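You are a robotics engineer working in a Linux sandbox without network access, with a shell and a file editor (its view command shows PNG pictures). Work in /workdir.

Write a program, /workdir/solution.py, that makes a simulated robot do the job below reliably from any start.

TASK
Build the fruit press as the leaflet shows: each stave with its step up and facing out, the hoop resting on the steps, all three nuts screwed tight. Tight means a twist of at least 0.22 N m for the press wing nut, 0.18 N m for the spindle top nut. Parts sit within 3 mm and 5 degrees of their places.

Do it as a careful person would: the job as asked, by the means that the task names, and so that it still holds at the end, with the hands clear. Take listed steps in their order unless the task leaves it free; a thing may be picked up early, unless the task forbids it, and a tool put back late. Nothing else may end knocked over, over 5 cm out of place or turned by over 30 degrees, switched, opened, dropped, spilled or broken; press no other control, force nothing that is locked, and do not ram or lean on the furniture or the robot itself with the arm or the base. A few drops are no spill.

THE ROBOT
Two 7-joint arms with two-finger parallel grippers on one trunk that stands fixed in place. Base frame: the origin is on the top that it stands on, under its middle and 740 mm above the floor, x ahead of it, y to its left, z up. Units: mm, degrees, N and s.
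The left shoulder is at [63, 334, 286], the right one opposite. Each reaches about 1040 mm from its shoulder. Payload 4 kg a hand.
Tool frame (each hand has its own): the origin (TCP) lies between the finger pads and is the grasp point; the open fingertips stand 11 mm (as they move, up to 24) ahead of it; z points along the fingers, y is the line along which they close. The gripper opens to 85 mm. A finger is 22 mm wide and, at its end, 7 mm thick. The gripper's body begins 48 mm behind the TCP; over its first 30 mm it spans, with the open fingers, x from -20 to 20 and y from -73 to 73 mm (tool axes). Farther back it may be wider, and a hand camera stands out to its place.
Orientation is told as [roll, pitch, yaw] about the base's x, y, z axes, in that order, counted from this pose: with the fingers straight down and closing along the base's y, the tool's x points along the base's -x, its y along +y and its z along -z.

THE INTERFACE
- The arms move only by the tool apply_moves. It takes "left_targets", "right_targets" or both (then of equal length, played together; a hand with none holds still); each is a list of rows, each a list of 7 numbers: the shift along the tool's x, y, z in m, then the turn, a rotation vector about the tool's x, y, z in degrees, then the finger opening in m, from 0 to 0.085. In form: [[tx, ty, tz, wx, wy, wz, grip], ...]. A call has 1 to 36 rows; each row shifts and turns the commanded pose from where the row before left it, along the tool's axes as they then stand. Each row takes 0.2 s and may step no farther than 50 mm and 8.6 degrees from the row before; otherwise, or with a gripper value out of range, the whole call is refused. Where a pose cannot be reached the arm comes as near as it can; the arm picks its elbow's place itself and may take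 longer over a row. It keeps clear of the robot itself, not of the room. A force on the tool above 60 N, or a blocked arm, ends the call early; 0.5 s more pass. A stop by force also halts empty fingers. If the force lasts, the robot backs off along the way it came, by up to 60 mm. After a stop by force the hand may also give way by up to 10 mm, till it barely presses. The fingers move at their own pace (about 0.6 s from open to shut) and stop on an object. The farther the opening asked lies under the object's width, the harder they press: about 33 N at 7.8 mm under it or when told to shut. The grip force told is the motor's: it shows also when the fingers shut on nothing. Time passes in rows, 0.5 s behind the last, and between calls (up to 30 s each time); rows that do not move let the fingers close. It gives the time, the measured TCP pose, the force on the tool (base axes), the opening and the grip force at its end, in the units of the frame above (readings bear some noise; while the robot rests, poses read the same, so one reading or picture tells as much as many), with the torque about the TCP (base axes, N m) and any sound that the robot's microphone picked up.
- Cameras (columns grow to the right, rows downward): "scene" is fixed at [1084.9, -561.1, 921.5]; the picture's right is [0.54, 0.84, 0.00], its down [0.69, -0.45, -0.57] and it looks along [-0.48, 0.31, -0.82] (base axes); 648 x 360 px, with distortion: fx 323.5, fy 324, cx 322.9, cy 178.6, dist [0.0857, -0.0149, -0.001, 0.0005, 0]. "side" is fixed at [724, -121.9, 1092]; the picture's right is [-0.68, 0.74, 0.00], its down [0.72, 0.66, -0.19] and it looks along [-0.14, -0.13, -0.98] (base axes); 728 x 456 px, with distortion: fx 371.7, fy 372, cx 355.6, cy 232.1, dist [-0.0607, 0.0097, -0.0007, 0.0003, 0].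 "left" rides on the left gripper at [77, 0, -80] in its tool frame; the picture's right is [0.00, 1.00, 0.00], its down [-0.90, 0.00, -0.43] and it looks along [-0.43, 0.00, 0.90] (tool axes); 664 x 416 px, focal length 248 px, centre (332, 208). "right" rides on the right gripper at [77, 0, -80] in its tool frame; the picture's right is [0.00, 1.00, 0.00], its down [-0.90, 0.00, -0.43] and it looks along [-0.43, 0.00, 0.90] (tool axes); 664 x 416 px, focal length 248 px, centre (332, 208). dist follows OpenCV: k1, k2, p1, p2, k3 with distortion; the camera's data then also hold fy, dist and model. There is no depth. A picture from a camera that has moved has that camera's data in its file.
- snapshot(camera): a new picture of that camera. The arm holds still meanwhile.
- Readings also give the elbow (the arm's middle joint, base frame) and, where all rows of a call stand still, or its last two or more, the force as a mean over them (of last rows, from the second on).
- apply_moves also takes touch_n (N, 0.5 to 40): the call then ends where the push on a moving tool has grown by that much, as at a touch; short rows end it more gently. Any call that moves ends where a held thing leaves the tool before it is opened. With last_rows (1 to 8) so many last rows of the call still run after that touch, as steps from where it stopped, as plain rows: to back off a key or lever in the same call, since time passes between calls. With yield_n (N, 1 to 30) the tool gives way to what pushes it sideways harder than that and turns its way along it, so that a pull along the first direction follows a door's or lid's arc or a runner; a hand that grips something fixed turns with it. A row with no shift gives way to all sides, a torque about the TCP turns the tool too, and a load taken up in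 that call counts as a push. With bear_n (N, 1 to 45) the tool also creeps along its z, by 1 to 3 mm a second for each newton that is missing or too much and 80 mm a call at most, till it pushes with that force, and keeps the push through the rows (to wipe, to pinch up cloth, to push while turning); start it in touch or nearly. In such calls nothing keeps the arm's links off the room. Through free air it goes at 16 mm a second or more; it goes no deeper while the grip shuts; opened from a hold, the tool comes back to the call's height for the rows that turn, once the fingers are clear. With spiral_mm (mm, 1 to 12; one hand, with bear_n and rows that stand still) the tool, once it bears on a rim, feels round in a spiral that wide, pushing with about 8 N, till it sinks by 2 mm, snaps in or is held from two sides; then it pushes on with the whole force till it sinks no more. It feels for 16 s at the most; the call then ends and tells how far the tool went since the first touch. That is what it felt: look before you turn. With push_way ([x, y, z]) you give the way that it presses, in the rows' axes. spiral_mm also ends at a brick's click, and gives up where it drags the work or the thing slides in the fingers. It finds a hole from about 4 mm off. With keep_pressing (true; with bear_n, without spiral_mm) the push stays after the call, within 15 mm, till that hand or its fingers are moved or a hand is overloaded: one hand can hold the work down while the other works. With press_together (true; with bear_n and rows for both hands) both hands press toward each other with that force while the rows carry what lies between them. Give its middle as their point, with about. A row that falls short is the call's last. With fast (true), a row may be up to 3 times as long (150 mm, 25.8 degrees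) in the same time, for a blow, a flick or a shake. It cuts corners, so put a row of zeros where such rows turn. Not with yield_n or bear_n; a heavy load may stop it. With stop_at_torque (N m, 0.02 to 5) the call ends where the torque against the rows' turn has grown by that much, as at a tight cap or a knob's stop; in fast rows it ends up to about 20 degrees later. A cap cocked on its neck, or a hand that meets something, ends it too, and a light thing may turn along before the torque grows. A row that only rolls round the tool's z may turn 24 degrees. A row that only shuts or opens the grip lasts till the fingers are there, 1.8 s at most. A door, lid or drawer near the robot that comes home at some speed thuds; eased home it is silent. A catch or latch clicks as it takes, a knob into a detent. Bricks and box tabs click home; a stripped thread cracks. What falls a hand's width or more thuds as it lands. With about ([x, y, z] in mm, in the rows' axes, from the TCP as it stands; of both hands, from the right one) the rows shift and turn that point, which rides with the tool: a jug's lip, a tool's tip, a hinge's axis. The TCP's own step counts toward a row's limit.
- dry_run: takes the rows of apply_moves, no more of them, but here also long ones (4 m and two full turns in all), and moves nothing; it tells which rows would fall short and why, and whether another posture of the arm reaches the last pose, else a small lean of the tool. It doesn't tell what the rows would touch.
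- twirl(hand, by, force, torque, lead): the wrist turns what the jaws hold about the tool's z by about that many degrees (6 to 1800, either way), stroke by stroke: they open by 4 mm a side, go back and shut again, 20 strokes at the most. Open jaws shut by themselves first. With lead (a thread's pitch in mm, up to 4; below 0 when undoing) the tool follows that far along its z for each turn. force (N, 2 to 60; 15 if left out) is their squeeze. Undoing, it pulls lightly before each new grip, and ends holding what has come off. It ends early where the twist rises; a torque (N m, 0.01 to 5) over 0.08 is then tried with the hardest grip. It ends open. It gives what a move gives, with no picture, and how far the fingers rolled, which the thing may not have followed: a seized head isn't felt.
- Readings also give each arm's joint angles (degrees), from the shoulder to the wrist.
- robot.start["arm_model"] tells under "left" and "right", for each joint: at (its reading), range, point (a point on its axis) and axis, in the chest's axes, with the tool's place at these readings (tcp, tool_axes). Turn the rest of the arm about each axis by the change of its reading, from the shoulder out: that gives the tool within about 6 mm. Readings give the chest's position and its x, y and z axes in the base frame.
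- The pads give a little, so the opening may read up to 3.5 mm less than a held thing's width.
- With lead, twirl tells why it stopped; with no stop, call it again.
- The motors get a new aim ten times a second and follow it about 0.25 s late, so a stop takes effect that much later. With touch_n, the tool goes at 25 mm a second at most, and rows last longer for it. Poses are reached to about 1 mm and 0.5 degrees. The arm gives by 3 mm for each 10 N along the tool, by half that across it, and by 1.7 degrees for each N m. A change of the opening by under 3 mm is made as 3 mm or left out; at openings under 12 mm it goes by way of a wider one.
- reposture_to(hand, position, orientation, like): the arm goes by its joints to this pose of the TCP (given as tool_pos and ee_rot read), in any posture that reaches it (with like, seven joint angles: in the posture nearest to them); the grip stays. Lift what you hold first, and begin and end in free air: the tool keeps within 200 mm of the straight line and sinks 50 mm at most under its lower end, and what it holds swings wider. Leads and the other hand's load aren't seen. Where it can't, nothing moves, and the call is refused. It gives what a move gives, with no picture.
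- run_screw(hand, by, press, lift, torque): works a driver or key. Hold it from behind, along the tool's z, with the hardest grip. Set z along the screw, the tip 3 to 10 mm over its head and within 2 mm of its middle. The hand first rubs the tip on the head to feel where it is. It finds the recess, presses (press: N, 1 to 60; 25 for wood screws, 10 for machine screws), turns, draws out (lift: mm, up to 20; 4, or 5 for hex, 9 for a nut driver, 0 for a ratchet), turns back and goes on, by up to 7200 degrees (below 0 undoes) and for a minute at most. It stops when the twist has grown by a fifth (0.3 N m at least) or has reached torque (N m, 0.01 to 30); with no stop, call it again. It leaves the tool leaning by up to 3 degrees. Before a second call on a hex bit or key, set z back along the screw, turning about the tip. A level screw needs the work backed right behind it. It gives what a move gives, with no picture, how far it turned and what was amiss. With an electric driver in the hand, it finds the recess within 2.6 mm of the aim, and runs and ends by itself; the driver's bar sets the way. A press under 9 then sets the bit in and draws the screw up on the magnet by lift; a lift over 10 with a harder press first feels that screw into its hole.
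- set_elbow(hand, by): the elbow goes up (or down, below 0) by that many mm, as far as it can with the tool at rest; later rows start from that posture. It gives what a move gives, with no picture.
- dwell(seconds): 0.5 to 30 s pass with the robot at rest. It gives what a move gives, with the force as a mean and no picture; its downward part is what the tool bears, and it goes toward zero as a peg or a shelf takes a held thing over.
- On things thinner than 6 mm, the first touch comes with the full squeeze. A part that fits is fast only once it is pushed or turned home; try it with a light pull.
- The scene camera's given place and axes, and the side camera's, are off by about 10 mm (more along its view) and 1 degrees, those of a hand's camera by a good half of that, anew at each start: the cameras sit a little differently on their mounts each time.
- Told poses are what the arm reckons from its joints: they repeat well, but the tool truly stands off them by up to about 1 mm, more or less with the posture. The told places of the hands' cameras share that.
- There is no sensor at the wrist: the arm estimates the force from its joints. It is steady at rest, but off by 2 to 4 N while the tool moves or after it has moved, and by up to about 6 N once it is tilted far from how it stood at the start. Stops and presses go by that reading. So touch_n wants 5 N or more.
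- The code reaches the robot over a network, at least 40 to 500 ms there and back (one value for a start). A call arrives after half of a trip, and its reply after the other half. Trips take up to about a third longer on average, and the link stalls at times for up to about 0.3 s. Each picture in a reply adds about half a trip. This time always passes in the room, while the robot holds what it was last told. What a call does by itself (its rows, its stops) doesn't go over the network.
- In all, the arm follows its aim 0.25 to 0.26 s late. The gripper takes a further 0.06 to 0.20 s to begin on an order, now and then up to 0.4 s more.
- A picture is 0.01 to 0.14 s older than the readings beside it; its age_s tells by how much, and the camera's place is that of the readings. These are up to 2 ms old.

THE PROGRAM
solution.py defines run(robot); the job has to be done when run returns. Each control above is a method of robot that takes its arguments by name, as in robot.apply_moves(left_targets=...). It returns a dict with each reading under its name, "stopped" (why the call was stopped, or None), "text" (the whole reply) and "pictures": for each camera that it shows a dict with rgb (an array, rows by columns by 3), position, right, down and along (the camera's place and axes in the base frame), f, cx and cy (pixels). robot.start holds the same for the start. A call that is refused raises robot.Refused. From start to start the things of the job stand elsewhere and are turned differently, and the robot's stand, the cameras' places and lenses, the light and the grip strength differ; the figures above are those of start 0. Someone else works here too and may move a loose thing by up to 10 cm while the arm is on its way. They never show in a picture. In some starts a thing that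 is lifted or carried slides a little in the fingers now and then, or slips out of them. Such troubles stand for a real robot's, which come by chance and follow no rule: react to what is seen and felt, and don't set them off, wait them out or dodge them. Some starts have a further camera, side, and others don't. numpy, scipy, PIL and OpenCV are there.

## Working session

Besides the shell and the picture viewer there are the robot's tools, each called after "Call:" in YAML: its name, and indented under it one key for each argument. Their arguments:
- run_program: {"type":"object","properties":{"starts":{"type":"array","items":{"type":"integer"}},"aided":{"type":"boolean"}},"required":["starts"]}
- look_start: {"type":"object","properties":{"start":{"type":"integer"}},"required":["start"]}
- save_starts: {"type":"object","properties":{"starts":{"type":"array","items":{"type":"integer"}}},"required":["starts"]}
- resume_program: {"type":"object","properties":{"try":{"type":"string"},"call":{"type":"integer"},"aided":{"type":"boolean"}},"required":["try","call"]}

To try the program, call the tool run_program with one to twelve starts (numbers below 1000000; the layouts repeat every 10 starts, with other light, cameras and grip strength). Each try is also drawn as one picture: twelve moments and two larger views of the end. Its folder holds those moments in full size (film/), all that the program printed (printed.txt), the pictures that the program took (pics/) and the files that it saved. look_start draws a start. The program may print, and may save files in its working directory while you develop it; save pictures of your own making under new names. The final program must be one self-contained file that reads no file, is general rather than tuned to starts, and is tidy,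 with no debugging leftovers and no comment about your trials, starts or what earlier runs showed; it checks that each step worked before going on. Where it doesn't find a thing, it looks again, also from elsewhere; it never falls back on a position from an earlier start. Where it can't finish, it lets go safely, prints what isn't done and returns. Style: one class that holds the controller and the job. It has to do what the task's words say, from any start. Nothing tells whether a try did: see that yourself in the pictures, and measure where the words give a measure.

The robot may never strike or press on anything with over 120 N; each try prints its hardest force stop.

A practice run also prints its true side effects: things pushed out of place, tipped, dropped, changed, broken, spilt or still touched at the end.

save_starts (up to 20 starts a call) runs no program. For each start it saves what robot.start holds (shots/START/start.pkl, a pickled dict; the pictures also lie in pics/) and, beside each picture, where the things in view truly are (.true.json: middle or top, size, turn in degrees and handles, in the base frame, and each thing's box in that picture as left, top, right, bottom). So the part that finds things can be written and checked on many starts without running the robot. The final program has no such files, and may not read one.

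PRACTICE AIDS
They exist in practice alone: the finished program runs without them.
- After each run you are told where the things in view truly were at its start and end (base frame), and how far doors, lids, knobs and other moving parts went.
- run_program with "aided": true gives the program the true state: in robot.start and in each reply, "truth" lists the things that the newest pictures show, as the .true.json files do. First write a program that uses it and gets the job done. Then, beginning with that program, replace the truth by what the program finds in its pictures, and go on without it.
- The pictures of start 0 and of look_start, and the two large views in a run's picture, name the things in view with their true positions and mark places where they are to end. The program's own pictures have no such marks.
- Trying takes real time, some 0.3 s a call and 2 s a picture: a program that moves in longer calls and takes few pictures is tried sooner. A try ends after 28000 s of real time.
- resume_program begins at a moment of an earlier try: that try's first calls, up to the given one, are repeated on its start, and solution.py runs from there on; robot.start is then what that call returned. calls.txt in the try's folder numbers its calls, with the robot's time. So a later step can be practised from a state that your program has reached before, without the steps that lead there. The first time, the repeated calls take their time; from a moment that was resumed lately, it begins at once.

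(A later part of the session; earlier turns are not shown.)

```bash
cd /workdir && sed -n 620,900p src/e_control.py; cat src/z_run.py; cat mk.sh; cat harness.py; cat tool.py; cat /tmp/p1.py
```

```text
            raise RuntimeError("it slipped out of the fingers")
        level = np.cross(Z, tool[:3, 1])
        axes = frame(tool[:3, 3], np.cross(level, tool[:3, 1]), level)
        spread, others = (0.5, 0.4, 2, 0.7, 2.5, 0.7), self.others(part)
        best = fit(part.shape, part.pose, [view], spread, (5, 3, 2, 1.5), others, axes)
        swung = [about(tool[:3, 3], turn(tool[:3, 1], angle)) @ part.pose for angle in range(-24, 25, 3)]
        slid = search(part.shape, swung, np.outer(np.arange(-4.5, 21, 1.5), axes[:3, 2]), [view], 2, spread, others, 4, axes)
        if slid.share > best.share + 0.05:
            best = slid
        if best.share > SEEN:
            part.pose, part.in_hand = best.pose, inverse(tool) @ best.pose

    def carry_to(self, pose):
        """The tool pose that brings the held part to this pose."""
        return pose @ inverse(self.held.in_hand)

    def let_go(self, pose, height):
        """Open the fingers and rise, leaving the part at about this pose."""
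        part, self.held = self.held, None
        part.pose, part.leads = pose, [pose]
        self.set_fingers(part.grip.opening)
        self.rise(height)

    def set_down(self, target):
        berth = inverse(self.rack.pose) @ target
        self.travel(self.carry_to(lifted(target, LIFT)), then=[self.carry_to(target)])
        view = self.look()
        self.check_hold(view)
        self.refit(self.rack, [view], (1, 1, 0, 0, 0, 0.3))
        target = self.rack.pose @ berth
        self.slide(self.carry_to(lifted(target, 15)), self.carry_to(lifted(target, -3)), touch_n=6)
        self.let_go(target, 40)

    def recover(self):
        """After a setback, put back what the fingers still hold, or else note where it fell."""
        part = self.held
        if part and self.gripping(part.grip.width):
            self.rise(LIFT)
            self.set_down(part.source)
        elif part:
            self.let_go(grounded(part.shape, part.pose, MAT_TOP), LIFT)

    # ------------------------------------------------------------ fitting the parts

    def align(self, part):
        """In one picture, see the held part and the press round its seat. Tells whether the press is there."""
        view = self.look()
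        self.check_hold(view)
        if not self.refit(self.base, [view], (3, 3, 0, 0, 0, 1), (8, 5, 3, 2, 1.5)):
            return False
        spot = lifted(part.seat, part.first_touch)
        near = cropped(self.loaded(self.base), spot[:3, 3], part.radius + 45)
        result = fit(near, self.base.pose, [view], (1, 1, 0, 0, 0, 0.3), (3, 2, 1.5), self.others(self.base),
                     self.base.pose @ spot)
        if result.share > SEEN:
            self.set_pose(self.base, result.pose)
        return True

    def press(self, goal, height):
        """Lower the held part toward the goal, slowly at this height. Returns how far above the goal it stops."""
        above, below, home = (self.carry_to(lifted(goal, z)) for z in (height + 6, height - 5, -2))
        if not self.play([*blend(self.aim, above, 5), *blend(above, below, 2), *blend(below, home, 5)], touch_n=7):
            nudged = min(self.held.pose[2, 3] - goal[2, 3] - 7, height)
            if self.slide(self.carry_to(lifted(goal, max(nudged, -2))), speed=10, touch_n=11) and nudged > -2:
                self.slide(home, touch_n=11)
        return self.held.pose[2, 3] - goal[2, 3]

    def lower(self, berth):
        """Lower the held part into its seat. Wherever it lands too high, lift it, look again and aim a little aside."""
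        part = self.held
        asides = [0 * X, 0 * X] + [1.2 * r * heading(a + 45 * (r - 1)) for r in (1, 2) for a in range(0, 360, 90 // r)]
        centre, height, tried = np.zeros(3), part.first_touch, 0
        while tried < len(asides):
            swivel = turn(Z, (0, 1, -1)[tried % 3] * (2.5 if part.name == "bar" else 0))
            goal = self.base.pose @ berth @ shift(*centre + asides[tried]) @ swivel
            if self.gaps(place_balls(self.carry_to(goal)[None], hand_balls(part.grip.width)))[0] < -1.5:
                break
            reached = self.press(goal, height)
            if reached < 4:
                return True
            if reached > part.first_touch + 1:
                part.in_hand = inverse(self.tool()) @ lifted(part.pose, part.first_touch - reached)
            if reached < height - 4:
                centre, height, tried = centre + asides[tried], reached, 0
            tried += 1
            self.slide(lifted(self.aim, 7), speed=40)
            if not self.align(part):
                break
        return False

    def land(self, berth):
        """Set the held nut on its stud, rubbing it round on the tip till it drops on."""
        nut, goal, gap = self.held, self.base.pose @ berth, self.reading("finger_gap")
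        self.slide(self.carry_to(lifted(goal, nut.first_touch + 4)), speed=60)
        for radius in (1.2, 2.0, 2.8, None):
            self.slide(self.carry_to(goal), touch_n=6, speed=12)
            height = nut.pose[2, 3] - goal[2, 3]
            if abs(self.reading("finger_gap") - gap) > 1.2:
                return False
            if height < nut.first_touch - 5 or not radius:
                return 2.5 < height < nut.first_touch - 5
            pressed = lifted(self.aim, -1.5)
            rubs = [shift(*radius * min(1, 0.4 + a / 600) * heading(a)) @ pressed for a in range(0, 720, 40)]
            self.play([pressed, *rubs, pressed])

    def first_of_stroke(self, tools):
        """Which of these tool poses leaves the wrist the most room for half a turn."""
        return np.abs(elbow_up(self.arm, np.array(tools) @ turn(Z, 90))[:, 6]).argmin()

    def fit_in(self, part, target):
        """Carry the held part over the press and lower it into its seat, or a nut onto its stud."""
        if part.torque:
            targets = target @ spun(10)
            target = targets[self.first_of_stroke(self.carry_to(targets))]
        berth = inverse(self.base.pose) @ target
        for _ in range(3):
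            at = self.carry_to(self.base.pose @ berth)
            self.travel(lifted(at, part.lift), then=[at, *stroke(at)] if part.torque else [at])
            if not self.align(part):
                self.survey()
                continue
            self.slide(self.carry_to(lifted(self.base.pose @ berth, part.first_touch + 18)),
                       self.carry_to(lifted(self.base.pose @ berth, part.first_touch + 8)), speed=80)
            self.align(part)
            if self.land(berth) if part.torque else self.lower(berth):
                return self.base.pose @ berth
            if not self.slide(lifted(self.aim, berth[2, 3] + part.lift - part.pose[2, 3]), speed=60):
                break
        raise RuntimeError("it does not go into its place")

    def run_down(self, nut):
        """Turn the nut that the fingers hold by half turns, till it resists. Returns how high it then stands."""
        grip, seat = turning_grip(nut), (self.base.pose @ nut.seat)[:3, 3]
        height = nut.pose[2, 3] - seat[2]
        start = frame(seat + grip.pose[:3, 3], -Z, self.aim[:3, 0])
        for _ in range(int(2 * height / THREAD_PITCH) + 6):
            way = [about(seat, turn(Z, -a)) @ self.aim for a in np.linspace(0, 180, 23)[1:]]
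            if not self.play(way, stop_at_torque=0.3) or not self.gripping(grip.width):
                break
            height = max(height - THREAD_PITCH / 2, 0)
            back = [lifted(start, height) @ turn(Z, a) for a in np.linspace(180, 0, 16)]
            way = [self.aim, *blend(self.aim, back[0]), *back[1:], back[-1]]
            if not self.play(way, [grip.opening] * (len(way) - 1) + [grip.width - 11]) or not self.gripping(grip.width):
                break
        self.set_fingers(grip.opening)
        self.slide(frame(seat + grip.pose[:3, 3] + height * Z, -Z, self.aim[:3, 0]))
        nut.pose = frame(seat + height * Z, Z, self.aim[:3, 1])

    def wedge_tight(self, nut):
        """Shut the fingers aslant on the wings, which turns the nut on with about twice the twist that it needs.

        It is tight if that stalls the fingers; otherwise they push the wings aside and come to rest on the hub.
        """
        opening, step = turning_grip(nut).opening, -55
        for _ in range(6):
            if not self.slide(self.aim @ turn(Z, step)):
                break
            self.set_fingers(6)
            gap, stalled = self.reading("finger_gap"), self.reading("finger_force") > 20
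            self.set_fingers(opening)
            slant = np.degrees(np.arctan2(gap / 2 - 2.4, 11))
            nut.pose = frame(nut.pose[:3, 3], Z, (self.aim @ turn(Z, -slant))[:3, 0])
            if stalled and 21 < gap < 34:
                return True
            step = 20 if gap <= 21 else -18
        return False

    def twirl_tight(self, nut):
        for by in (90, 360, 720):
            reply = self.call("twirl", hand=self.hand, by=by, force=30, lead=THREAD_PITCH, torque=nut.torque)
            self.aims[self.hand], self.openings[self.hand] = self.tool(), float(self.reading("finger_gap"))
            if "rose to the torque asked for" in reply["text"] or reply["stopped"]:
                break
        self.set_fingers(turning_grip(nut).opening)
        return "rose to the torque asked for" in reply["text"]

    def screw(self, nut):
        """Run the nut that the fingers hold down its stud, and tighten it."""
        self.held = None
        self.run_down(nut)
        nut.tight = self.twirl_tight(nut) if is_round(nut) else self.wedge_tight(nut)
        nut.sure, nut.leads = nut.tight and not is_round(nut), [nut.pose]
        self.rise(45)

    def take_up_turning(self, nut):
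        """Grip a nut that sits on its stud."""
        grip, nut.sure, nut.leads = turning_grip(nut), False, [nut.pose]
        upright = frame((*(self.base.pose @ nut.seat)[:2, 3], nut.pose[2, 3]), Z, nut.pose[:3, 0])
        tools = upright @ nut.twins @ grip.pose
        at = tools[self.first_of_stroke(tools)]
        self.travel(lifted(at, LIFT), grip.opening, then=[at, *stroke(at)])
        if not self.grasp(at, grip):
            raise RuntimeError("the fingers did not get hold of it")

    def misplaced(self, part):
        """How far the part is from its seat: sideways, upward, and in degrees of tilt."""
        seat = self.base.pose @ part.seat
        off = middle_of(part) - middle_of(part, seat)
        return np.hypot(*off[:2]), off[2], min(angle_between(T[:3, 2], Z) for T in part.pose @ part.twins)

    def advance(self, part):
        """Take the part one move nearer to being in its place."""
        if not part.sure:
            self.locate(part)
        aside, above, tilt = self.misplaced(part)
        if max(aside, abs(above)) < 3 and tilt < 5 and part.tight:
            part.carrier = self.base
            self.set_pose(part, min(self.base.pose @ part.seat @ part.twins, key=lambda T: sum(apart(T, part.pose)))
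                          if not part.torque else frame((self.base.pose @ part.seat)[:3, 3], Z, part.pose[:3, 0]))
        elif part.torque and aside < 5 and abs(above) < part.first_touch:
            self.take_up_turning(part)
            self.screw(part)
        else:
            part.tight = not part.torque
            move = self.plan(part)
            dead_ends = self.dead_ends[move.hand]
            dead_ends.append(move.source @ move.grip.pose)
            self.fetch(part, move)
            dead_ends[-1] = move.target @ move.grip.pose
            if not move.final:
                self.set_down(move.target)
            elif part.torque:
                self.fit_in(part, move.target)
                self.screw(part)
            else:
                self.let_go(self.fit_in(part, move.target), 55)
                part.sure = self.refit(part, [self.look()], (1, 1, 1, 1, 1, 0))
                part.sure = part.sure and max(np.abs(self.misplaced(part))) < 3
            dead_ends.pop()

    def install(self, part):
        self.dead_ends = {hand: [] for hand in HANDS}
        for _ in range(12):
            try:
                self.advance(part)
            except RuntimeError as setback:
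                print(f"Setback with the {part.name}: {setback}.")
                self.recover()
            if part.carrier is self.base:
                return
        raise RuntimeError(f"the {part.name} would not go in")

    # ------------------------------------------------------------ the job

    def clear_away(self):
        """Set down whatever is still held, and take the hand out of the way."""
        if self.held:
            self.slide(grounded(self.held.shape, self.held.pose) @ inverse(self.held.in_hand), touch_n=6)
            self.let_go(self.held.pose, 55)
        self.travel(rest_pose(self.arm))

    def build(self):
        try:
            self.first_survey()
            self.install(self.ring)
            for part in [*self.deal_staves(), *self.upper_parts]:
                self.install(part)
        except RuntimeError as trouble:
            print(f"Giving up: {trouble}.")
        try:
            self.clear_away()
        except RuntimeError as trouble:
            print(f"The hand is not back at rest: {trouble}.")
        left = [part.name for part in self.parts if part.carrier is not self.base]
        print(f"Not in place: {', '.join(left)}." if left else "The press is built and its three nuts are tight.")


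def run(robot):
    FruitPress(robot).build()
#!/bin/bash
# mk.sh        -> final solution.py ; mk.sh dev [experiment.py] -> with logging harness
cd /workdir
if [ -n "$1" ]; then cat src/[a-y]_*.py harness.py $2 > solution.py; else cat src/*.py > solution.py; fi
python -c "import ast;ast.parse(open('/workdir/solution.py').read())"


# ---------------------------------------------------------------- dev harness
import json, pickle, time, os, sys, builtins, warnings, traceback, resource
warnings.simplefilter("ignore")
np.set_printoptions(precision=1, suppress=True, linewidth=200)
LIMIT=4200; T0=time.time(); LOG=open('log.txt','w')
def print(*a,**k):
    k.pop('flush',None); builtins.print(*a,file=LOG,flush=True,**k)
    if os.getcwd().startswith('/tmp/fake') or str(a[0]).startswith(('Setback','Giving','Not in','The ','Leaving','Looking','CRASH')): builtins.print(*a,**k)
def show(T): return 'None' if T is None else f'{np.round(T[:3,3],1).tolist()} rpy {np.round(Rotation.from_matrix(T[:3,:3]).as_euler("xyz",degrees=True),1).tolist()}'
def delta(A,B): return f'{np.round((B-A)[:3,3],1).tolist()} {np.round(rotation_vector(B@inverse(A)),1).tolist()}'
fit0,match0,search0=fit,match,search
def fit(s,T,views,spread,*a,**k):
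    r=fit0(s,T,views,spread,*a,**k); f=sys._getframe(1); who=f.f_code.co_name
    if who in('refit','align','check_hold','examine'):
        t=f.f_locals.get('thing') or f.f_locals.get('part')
        print(f'      {who} {t.name} {r.share:.2f} n{r.count} by {delta(T,r.pose)}')
        if who=='refit' and t.name=='stave' and sys._getframe(2).f_code.co_name=='fetch':
            print(f'        facing margin {r.share-fit0(s,r.pose@turn(Z,180),views,spread,*a,**k).share:.2f}')
    return r
def search(s,poses,*a,**k):
    r=search0(s,poses,*a,**k); f=sys._getframe(1)
    if f.f_code.co_name=='check_hold':
        b=f.f_locals['best']; T=f.f_locals['tool']
        if r.share>b.share+.04: print(f'      slid? {r.share:.2f} in tool {delta(inverse(T)@f.f_locals["part"].pose,inverse(T)@r.pose)}')
    return r
def match(thing,s,point,turns,views,others):
    t=time.time(); r=match0(thing,s,point,turns,views,others)
    print(f'      match {thing.name} near {np.round(point).astype(int).tolist()} {len(turns)}t {r.share:.2f} n{r.count} {show(r.pose)} {time.time()-t:.1f}s'); return r
class Dev(FruitPress):
    n = 0; nv = 0
    def call(self, control, **k):
        self.n += 1
        if time.time()-T0>LIMIT: raise TimeoutError
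        try: r = super().call(control, **k)
        except RuntimeError as e: self.n -= 1; print('REFUSED',control,e); raise
        if control != 'snapshot':
            extra = [l for l in r['text'].split('\n') if l and not l.startswith(('left_', 'right_', 'clock', 'chest')) and 'joints allow' not in l and not l.startswith(('hardest','stops so'))]
            o = {a: (len(b) if 'targets' in a else b) for a, b in k.items() if a not in ('like','hand','position','orientation')}
            R = self.reading; f=sys._getframe(1); who=[]
            while f and len(who)<2:
                if f.f_code.co_name not in('play','slide','call','<genexpr>','swing_above_goal'): who.append(f.f_code.co_name)
                f=f.f_back
            print(f"#{self.n} t{r.get('clock')} {self.hand[0]} {who[1]}.{who[0]}", *o.values(), 'at', R('tool_pos'), R('ee_rot'), 'F', R('wrist_force'), 'Tz', R('ft_torque')[2], 'gap', R('finger_gap'), R('finger_force'), 'J', R('joint angles').round().astype(int), *(['\n      >>', extra] if extra else []))
        else:
            c = k['camera']; P = r['pictures'][c]; name = f'v{self.nv:03d}'; self.nv += 1
            cv2.imwrite(name + '.png', P['rgb'][:, :, ::-1])
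            d = {k: (v.tolist() if hasattr(v, 'tolist') else v) for k, v in P.items() if k != 'rgb'}
            d['state'] = {k: v for k, v in self.readings.items() if k.startswith(('left_', 'right_'))}
            d['truth'] = r.get('truth'); d['hand'] = c; d['mount'] = self.mounts[c].tolist(); d['table']=np.asarray(self.tables.get(c,np.zeros(3))).tolist()
            d['things'] = [(t.name, t.pose.tolist()) for t in self.things if t.pose is not None]
            json.dump(d, open(name + '.json', 'w'))
            print(f'#{self.n} snap {name}')
        return r
    def plan(self,part):
        t=time.time(); m=super().plan(part); g=m.grip
        print(f'PLAN {part.name} {m.hand} final {m.final} score {m.score:.1f} w{g.width}{"R"*g.rough} grip {show(g.pose@DOWN)} tilt {angle_between((m.source@g.pose)[:3,2],-Z):.0f}->{angle_between((m.target@g.pose)[:3,2],-Z):.0f} to {show(m.target)} {time.time()-t:.1f}s'); return m
    def examine(self,part,lead,again=True):
        r=super().examine(part,lead,again); print('EXAMINED',part.name,r,show(part.pose)); return r
    def find_parts(self,views):
        super().find_parts(views); print('WORLD',*[f'\n   {t.name} {show(t.pose)}' for t in self.things[1:] if t.name!='stave'])
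    def lower(self,berth):
        n=self.n; r=super().lower(berth); print('LOWERED',self.held.name,r,'calls',self.n-n,delta(self.base.pose@berth,self.held.pose)); return r
    def press(self,goal,height):
        r=super().press(goal,height); T=self.tool()
        print(f'   PRESSED {self.held.name} to {r:.1f} off aim',np.round(T[:3,:3].T@(T-self.aim)[:3,3],1),'grip',show(inverse(self.held.grip.pose)@inverse(self.held.in_hand))); return r
    def land(self,berth):
        n=self.n; r=super().land(berth); print('LANDED',self.held.name,r,'calls',self.n-n,delta(self.base.pose@berth,self.held.pose)); return r
    def misplaced(self,part):
        r=super().misplaced(part)
        if r[0]<10: print('   off seat',part.name,np.array(r))
        return r
    def install(self,part):
        self.save(part); super().install(part)
    def advance(self,part):
        self.save(part,False); super().advance(part)
    KEYS=('pose','berth','seat','leads','sure','tight')
    def save(self,part,loud=True):
        I=lambda t:None if t is None else [i for i,x in enumerate(self.things) if x is t][0]
        pickle.dump(dict(things=[({k:vars(t)[k] for k in self.KEYS if k in vars(t)},I(t.carrier)) for t in self.things],part=I(part),**{k:vars(self)[k] for k in ('aims','openings','hand','mounts','tables','n')}),open(f'at{self.n}.pkl','wb'))
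        if loud: print(f'==== {part.name}: call {self.n}, t{self.readings["clock"]}, real {time.time()-T0:.0f} s, cpu {time.process_time():.0f} s, {resource.getrusage(resource.RUSAGE_SELF).ru_maxrss>>10} MB')
    def restore(self,run,n):
        d=pickle.load(open(f'/workdir/runs/{run}/at{n}.pkl','rb'))
        for t,(v,c) in zip(self.things,d.pop('things')): vars(t).update(v); t.carrier=None if c is None else self.things[c]
        part=self.things[d.pop('part')]; vars(self).update(d); return part
def run(robot):
    d=Dev(robot)
    try: job(d)
    except Exception: print('CRASH',traceback.format_exc())
    print('==== end',d.readings['clock'],f'real {time.time()-T0:.0f} cpu {time.process_time():.0f}')
def job(d): d.build()
"""offline helpers for the logged pictures"""
import sys, json, os, types, numpy as np, cv2, glob
S=types.ModuleType('S'); exec(compile(''.join(open(f).read() for f in sorted(glob.glob('/workdir/src/[a-y]_*.py'))),'src','exec'),S.__dict__)
globals().update({k:v for k,v in vars(S).items() if not k.startswith('__')})
np.set_printoptions(precision=1,suppress=True,linewidth=200)
def show(T): return 'None' if T is None else f'{np.round(T[:3,3],1).tolist()} rpy {np.round(Rotation.from_matrix(T[:3,:3]).as_euler("xyz",degrees=True),1).tolist()}'
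def delta(A,B): return f'{np.round((B-A)[:3,3],1).tolist()} {np.round(rotation_vector(B@inverse(A)),1).tolist()}'
_f=make_fixtures(); TH={t.name:t for t in [*_f,make_ring(),make_stave(_f[1],RACK_SLOTS[0]),make_hoop(),make_plunger(),make_beam(_f[1]),make_wing_nut(82),make_bar(),make_top_nut()]}
def rd(run,start): return f'/workdir/runs/{run:03d}_start{start}'
def load(run,start,n):
    p=f'{rd(run,start)}/v{n:03d}'; d=json.load(open(p+'.json')); d['rgb']=np.ascontiguousarray(cv2.imread(p+'.png')[:,:,::-1])
    v=make_view(d,np.array(d['mount']),np.array(d['table'],np.float32)); v.state=d['state']; v.hand=d['hand']; v.gap=d['state'][v.hand+'_finger_gap']; mask_fingers(v,v.gap)
    v.things=[(n,np.array(T)) for n,T in d['things'] if n!='robot']; v.tool=v.told@inverse(CAMERA); return v
def draw(v,items=None,centre=None,half=None,zoom=3,gain=1.0):
    items=[(TH[n].shape,T) for n,T in v.things] if items is None else items
    H,W=v.rgb.shape[:2]; x0,y0,x1,y1=0,0,W,H
    if centre is not None:
        c=project(v,np.array(centre,float)) if len(centre)==3 else np.array(centre); hx,hy=(half,half) if np.isscalar(half) else half
        x0,y0=int(np.clip(c[0]-hx,0,W-2*hx)),int(np.clip(c[1]-hy,0,H-2*hy)); x1,y1=x0+2*hx,y0+2*hy
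    im=cv2.resize(np.clip(v.rgb[y0:y1,x0:x1,::-1]*gain,0,255).astype(np.uint8),None,fx=zoom,fy=zoom,interpolation=cv2.INTER_CUBIC)
    for i,(s,T) in enumerate(items):
        P,_=visible_edges(s,T,v.pose[:3,3],[o for j,o in enumerate(items) if j!=i] if len(items)>3 else ()); px=project(v,place(T,P))
        for p in px[in_sight(v,px)] if len(px) else (): cv2.circle(im,tuple(np.int32((p+.5-(x0,y0))*zoom)),1 if zoom>1.5 else 0,[(0,255,0),(255,0,255),(255,255,0)][i%3 if len(items)<4 else 0],-1)
    return im
def sheet(ims,cols,name='/tmp/o.png'):
    h,w=max(i.shape[0] for i in ims),max(i.shape[1] for i in ims); rows=-(-len(ims)//cols); o=np.zeros((rows*h,cols*w,3),np.uint8)
    for k,i in enumerate(ims): o[k//cols*h:k//cols*h+i.shape[0],k%cols*w:k%cols*w+i.shape[1]]=i
    cv2.imwrite(name,o)
def held(v,name): return min((T for n,T in v.things if n==name),key=lambda T:distance(middle_of(TH[name],T),v.tool[:3,3]))
import re
def episodes(run,start,name):
    """per hold: picture numbers of the check_holds, and the log lines"""
    out=[]; cur=None; last=None
    for l in open(rd(run,start)+'/log.txt'):
        if l.startswith('PLAN'):
            cur=Record(name=' '.join(l.split()[1:3]).replace(' right','').replace(' left',''),plan=l,views=[],lines=[]); out.append(cur)
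        m=re.search(r'snap v(\d+)',l)
        if m: last=int(m.group(1))
        if cur:
            cur.lines.append(l)
            if 'check_hold' in l and l.startswith('      '): cur.views.append(last)
    return [e for e in out if e.name==name and e.views]
def tool_of(line):
    a=[np.array(x.split(),float) for x in re.findall(r'\[([-\d. ]+)\]',line.split(' at ')[1])[:2]]
    return shift(*a[0])@turn(Z,a[1][2])@turn(Y,a[1][1])@turn(X,a[1][0])@DOWN
import re
def sub(f,a,b):
    s=open('/workdir/src/'+f).read(); assert s.count(a)==1,(f,a,s.count(a)); open('/workdir/src/'+f,'w').write(s.replace(a,b))
def func(f,name,new,indent=''):
    s=open('/workdir/src/'+f).read()
    m=re.search(r'^'+indent+r'def '+name+r'\(.*?(?=\n\n+'+(indent+r'(?:def |# -|@)' if indent else r'\S')+r'|\Z)',s,re.S|re.M); assert m,name
    open('/workdir/src/'+f,'w').write(s[:m.start()]+new.strip('\n')+s[m.end():] + ('\n' if m.end()==len(s) else ''))
def meth(name,new): func('e_control.py',name,new,'    ')
```

```bash
cd /workdir && cat t25.py; echo ------; cat t26.py; echo -----; cat t27.py; echo ----; cat fake.py; echo; cat cov2.py; ls; ls runs
```

```text
"""stave hold checks on logged pictures: share of the unslid and of rival poses"""
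from tool import *
def wshare(s,T,views,others=(),power=1):
    H=[];W=[]
    for view in views:
        p,w=visible_edges(s,T,view.pose[:3,3],others); P=place(T,p); w=w@T[:3,:3].T
        px,n=edge_pixels(view,P,w); L=np.linalg.norm(project(view,P+w)-px,axis=1); ok=in_sight(view,px)
        o,c=find_edges(view,px[ok],n[ok],1.5); H.append(c**2/(c**2+9)*np.exp(-(o/.8)**2)); W.append(L[ok]**power)
    H,W=np.concatenate(H),np.concatenate(W); return (H@W)/W.sum() if len(W) else 0
if __name__=='__main__':
  s=TH['stave'].shape
  for start in map(int,sys.argv[1:]):
    for e in episodes(21,start,'stave'):
        txt=''.join(e.lines)
        if 'slid?' not in txt: continue
        print(start,e.plan[:110]); 
        v0=load(21,start,e.views[0]); H=inverse(v0.tool)@held(v0,'stave')
        print('   ',[l.split('grip')[0].split()[3] for l in e.lines if 'PRESSED' in l],[l.split('grip')[1].strip() for l in e.lines if 'PRESSED' in l][-1:])
        for n in e.views[:4]:
            v=load(21,start,n); tool=v.tool; T=tool@H
            level=np.cross(Z,tool[:3,1]); axes=frame(tool[:3,3],np.cross(level,tool[:3,1]),level); spread=(0.5,0.4,2,0.7,2.5,0.7)
            out=[]
            for dz in (0,4,8,12,16):
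                r=fit(s,lifted(T,-dz),[v],spread,(5,3,2,1.5),(),axes)
                out.append(f'{(T-r.pose)[2,3]:5.1f}: {r.share:.2f} {wshare(s,r.pose,[v]):.2f} {wshare(s,r.pose,[v],power=2):.2f}')
            print('   ',n,' | '.join(out))
------
"""after-release checks: share of the part, true cases"""
from t25 import *
import collections
out=collections.defaultdict(list)
for start in range(40,50):
    L=open(rd(21,start)+'/log.txt').read().split('\n')
    for i,l in enumerate(L):
        if l.startswith('LOWERED') and 'True' in l:
            name=l.split()[1]; k=[j for j in range(i,i+8) if 'snap' in L[j]][0]; n=int(L[k].split('v')[-1]); v=load(21,start,n)
            j=min((j for j,(m,T) in enumerate(v.things) if m==name),key=lambda j:distance(v.things[j][1][:2,3],v.tool[:2,3])); T=v.things[j][1]
            others=[(TH[m].shape,P) for q,(m,P) in enumerate(v.things) if q!=j]; s=TH[name].shape
            r=fit(s,T,[v],(1,1,1,1,1,0),(5,3,2,1.5),others)
            cm=colour_map(v,TH[name].colour); free=np.zeros_like(v.free); sil=1-uncovered(altered(v,free=np.ones_like(v.free)),[place(r.pose,x) for x in s.solids]); sil=cv2.erode(sil,np.ones((7,7)))*v.free
            out[name].append((r.share,wshare(s,r.pose,[v],others),wshare(s,r.pose,[v],others,2),cm[sil>0].mean(),start,n))
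for k,a in out.items():
    a=np.array(a); np.set_printoptions(precision=2); print(k,len(a),'median',np.median(a[:,:4],axis=0)); print(a[np.argsort(a[:,2])[:5 if k=='stave' else 2]]); print(a[np.argsort(a[:,3])[:3 if k=='stave' else 1]])
-----
"""shares of phantom staves at empty slots, and of true ones, in pictures over the press"""
from t25 import *
tr,fa=[],[]
s=TH['stave'].shape
for start in (40,43,44,48,49):
    L=open(rd(21,start)+'/log.txt').read().split('\n')
    for i,l in enumerate(L):
        if l.startswith('LOWERED stave') and 'True' in l:
            k=[j for j in range(i,i+8) if 'snap' in L[j]][0]; n=int(L[k].split('v')[-1]); v=load(21,start,n)
            if start==43 and n>=62: continue
            B=dict(v.things)['base']
            for T in B@shift(z=30)@np.array(SLOTS):
                js=[j for j,(m,P) in enumerate(v.things) if m=='stave' and distance(P[:3,3],T[:3,3])<6]
                others=[(TH[m].shape,P) for q,(m,P) in enumerate(v.things) if q not in js]
                r=fit(s,T,[v],(3,3,2,5,5,5),others=others)
                if r.count>40 and distance(r.pose[:3,3],T[:3,3])<9: (tr if js else fa).append((r.share,wshare(s,r.pose,[v],others),wshare(s,r.pose,[v],others,2),max(apart(T,r.pose))))
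np.set_printoptions(precision=2)
for a in (tr,fa): print(len(a)); print(np.percentile(a,[1,5,25,50,75,95,99,100],axis=0))
----
"""kinematics-only stand-in for the robot with perfect sight, to catch mistakes before a try"""
import sys, pickle, os, re, numpy as np
os.makedirs('/tmp/fake',exist_ok=True); os.chdir('/tmp/fake')
sys.path.insert(0,'/workdir'); import solution as S
from solution import *
class Fake:
    Refused=ValueError; width=20
    def __init__(s,n):
        s.start=pickle.load(open(f'/workdir/shots/{n}/start.pkl','rb')); s.r=dict(s.start)
        s.arm={h:S.make_arm(s.start,h) for h in S.HANDS}; s.q={h:np.array(s.start[h+'_joint angles']) for h in S.HANDS}
        s.T={h:S.arm_chain(s.arm[h],s.q[h][None])[0][0] for h in S.HANDS}; s.t=0
    def reply(s,text=''):
        r=dict(s.r); r['text']=text; r['clock']=round(s.t,1); r['stopped']=None
        for h in S.HANDS:
            T=S.arm_chain(s.arm[h],s.q[h][None])[0][0]; r[h+'_tool_pos']=T[:3,3].tolist(); r[h+'_joint angles']=s.q[h].tolist()
            r[h+'_ee_rot']=Rotation.from_matrix((T@S.DOWN)[:3,:3]).as_euler('xyz',degrees=True).tolist()
        return r
    def apply_moves(s,**k):
        for h in S.HANDS:
            rows=k.get(h+'_targets',[]); assert len(rows)<=36
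            for r in rows:
                assert np.linalg.norm(r[:3])<=.05 and (np.linalg.norm(r[3:6])<=8.6 or (abs(r[5])<=24 and np.abs(r[:5]).max()<1e-6)) and 0<=r[6]<=.085,r
                s.T[h]=s.T[h]@S.shift(*np.array(r[:3])*1000)@S.turn(r[3:6]); s.q[h]=S.follow(s.arm[h],s.q[h][None],s.T[h][None],3)[0]; on=r[6]*1000<s.width-3
                s.r[h+'_finger_gap']=s.width if on else r[6]*1000; s.r[h+'_finger_force']=33 if on else 0; s.t+=.2
                if S.leeway(s.arm[h],s.q[h][None])[0]<0: print('   !! leeway',s.q[h])
        s.t+=.7; return s.reply()
    def twirl(s,**k): return s.reply('rose to the torque asked for')
    def reposture_to(s,hand,position,orientation,like):
        s.T[hand]=S.shift(*position)@S.turn(S.Z,orientation[2])@S.turn(S.Y,orientation[1])@S.turn(S.X,orientation[0])@S.DOWN; s.q[hand]=S.follow(s.arm[hand],np.array([like]),s.T[hand][None],6)[0]; return s.reply()
    def snapshot(s,camera):
        P=dict(s.start['pictures'][camera])
        C=s.T[camera]@S.CAMERA; P.update(position=C[:3,3],right=C[:3,0],down=C[:3,1],along=C[:3,2],rgb=P['rgb']*0)
        return {'pictures':{camera:P},'text':'','stopped':None}
class Seer(Dev):
    def calibrate(s,views): s.place_all(s.fixtures)
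    def find_fixtures(s,views): pass
    def find_parts(s,views):
        if s.ring.pose is None: s.place_all([p for p in s.parts if not p.carrier])
    def place_all(s,things):
        for t in things:
            s.set_pose(t,s.world[t.name].pop(0)); t.leads=[t.pose]
    def grasp(s,at,grip): s.robot.width=grip.width; return super().grasp(at,grip)
    def set_fingers(s,o):
        r=super().set_fingers(o); return r
    def let_go(s,*a): super().let_go(*a); s.robot.width=0
    def land(s,b): s.slide(s.carry_to(lifted(s.base.pose@b,7))); return True
    def wedge_tight(s,nut): s.robot.width=27; return super().wedge_tight(nut)
    def screw(s,nut): super().screw(nut); s.robot.width=0
def fit(s,T,*a,**k): return Record(pose=T,share=.6,count=100)
def match(thing,s,point,*a): return Record(pose=thing.pose,share=.1,count=100)
def search(s,poses,*a): return Record(pose=poses[0],share=.1,count=100)
S.fit,S.match,S.search=fit,match,search
def parse(text):
    w={}
    for m in re.finditer(r'\n   ([a-z ]+) \[(.*?)\] rpy \[(.*?)\]',text):
        T=shift(*eval(m.group(2))); T[:3,:3]=Rotation.from_euler('xyz',eval(m.group(3)),degrees=True).as_matrix(); w.setdefault(m.group(1),[]).append(T)
    return w
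if __name__=='__main__':
    n=int(sys.argv[1]); d=Seer(Fake(n)); d.world=parse(open(f'/workdir/worlds/{n}.txt').read()); d.build()

"""which grips reach a nut that lies anywhere near the rack"""
import sys; sys.path.insert(0,'/workdir')
from cov import *
import builtins
rng=np.random.default_rng(int(sys.argv[2])); d=world(int(sys.argv[1])); p=d.upper_parts[3]; d.upper_parts[4].pose=None
W=np.array([g.width for g in p.grips]); rows=[]
ob=outline_balls(p.shape,2)
while len(rows)<int(sys.argv[3]):
    xy=place(d.rack.pose,(rng.uniform(-170,220),rng.uniform(-170,140),0))
    roll=rng.choice([0,18.5,-18.5,18.5,-18.5])
    T=shift(*xy)@turn(Z,rng.uniform(0,360))@turn(Y,roll)@turn(X,90)
    on=outside(corners(d.rack.shape,d.rack.pose),middle_of(p,T))
    if abs(on)<15: continue
    T=grounded(p.shape,T,(8 if on<0 else 0))
    b=place_balls(lifted(T,1.2)[None],ob); near=d.thing_gaps(b,[p],30)[0]
    if near<-.3: continue
    p.pose=T
    r=np.array([d.rate_places(h,p,[T],np.ones(len(p.grips),bool)).scores[0]+(2.5 if h!=d.hand else 0) for h in HANDS]).max(axis=0)
    best=[r[W==w].max() for w in (42,17.2,11)]
    rough=d.plan_rough(p).score if max(best)==-np.inf else 0
    rows.append((*xy[:2],roll,*best,rough))
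    if max(best)==-np.inf: builtins.print('none',show(inverse(d.rack.pose)@T),f'ped {np.hypot(xy[0]-60,xy[1]+330):.0f} rough {rough:.1f}',flush=True)
a=np.array(rows); ok=a[:,3:6]>-np.inf
builtins.print('n',len(a),'tips',ok[:,0].mean(),'between',ok[:,1].mean(),'hub',ok[:,2].mean(),'any',ok.any(axis=1).mean(),'rough or any',(a[:,6]>-np.inf).mean())
__pycache__
ba.py
base.py
cov.py
cov2.py
dev.py
exp
fake.py
harness.py
harness_old.py
kin.py
lg.sh
mk.sh
mounts19.pkl
mounts_pads.pkl
mounts_true.pkl
nuts0.pkl
pics
runs
shots
solution.py
src
src_old1
src_old2
src_old3
src_old4
start0
sum22.py
t1.py
t10.py
t11.py
t12.py
t13.py
t14.py
t15.py
t16.py
t17.py
t18.py
t19.py
t2.py
t20.py
t21.py
t22.py
t23.py
t24.py
t25.py
t26.py
t27.py
t3.py
t4.py
t5.py
t6.py
t7.py
t8.py
t9.py
tool.py
util.py
v
worlds
002_start0
003_start0
004_start0
005_start0
006_start0
007_start0
008_start0
009_start0
010_start0
011_start0
012_start0
013_start0
014_start0
015_start0
016_start0
017_start0
018_start0
019_start20
019_start21
019_start22
019_start23
019_start24
019_start25
019_start26
019_start27
019_start28
019_start29
020_start30
020_start31
020_start35
020_start39
021_start40
021_start41
021_start42
021_start43
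021_start44
021_start45
021_start46
021_start47
021_start48
021_start49
```

```bash
cd /workdir; cat t22.py
```

```text
"""offline: finder on run 019 views"""
import os,sys,glob,json,pickle,time
os.makedirs('/tmp/fake',exist_ok=True); os.chdir('/tmp/fake'); sys.path.insert(0,'/workdir')
from solution import *
import builtins,solution
def views(run,hand,idx,M):
    out=[]
    for p in sorted(glob.glob(f'/workdir/runs/{run}/v*.png')):
        d=json.load(open(p[:-3]+'json'))
        if d['hand']==hand: out.append((p,d))
    res=[]
    for i in idx:
        if i>=len(out): continue
        p,d=out[i]; d['rgb']=np.ascontiguousarray(cv2.imread(p)[:,:,::-1]); v=make_view(d,M); mask_fingers(v,d['state'][hand+'_finger_gap']); res.append(v)
    return res
if __name__=='__main__':
  for s in map(int,sys.argv[1:]):
    st=pickle.load(open(f'/workdir/shots/{s%10}/start.pkl','rb')); d=Dev(Record(start=st)); t=time.time()
    M=pickle.load(open('/workdir/mounts_pads.pkl','rb')); d.mounts={h:M.get((s,h),M[s,'right']) for h in HANDS}
    vs={'right':views(f'019_start{s}','right',(0,1,2,3,4,6),d.mounts['right'])}
    vs['left']=views(f'019_start{s}','left',(2,3),d.mounts['left']) or views(f'019_start{s}','right',(2,),d.mounts['right'])
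    print('START',s); d.calibrate(vs); d.find_parts(vs['right']+vs['left']); print('time',time.time()-t)
    print([(t['name'].split()[-1],t['centre'],t['yaw'],t['tilt']) for t in json.load(open(f'/workdir/runs/019_start{s}/truth.json')) if 'stave' not in t['name']])
```

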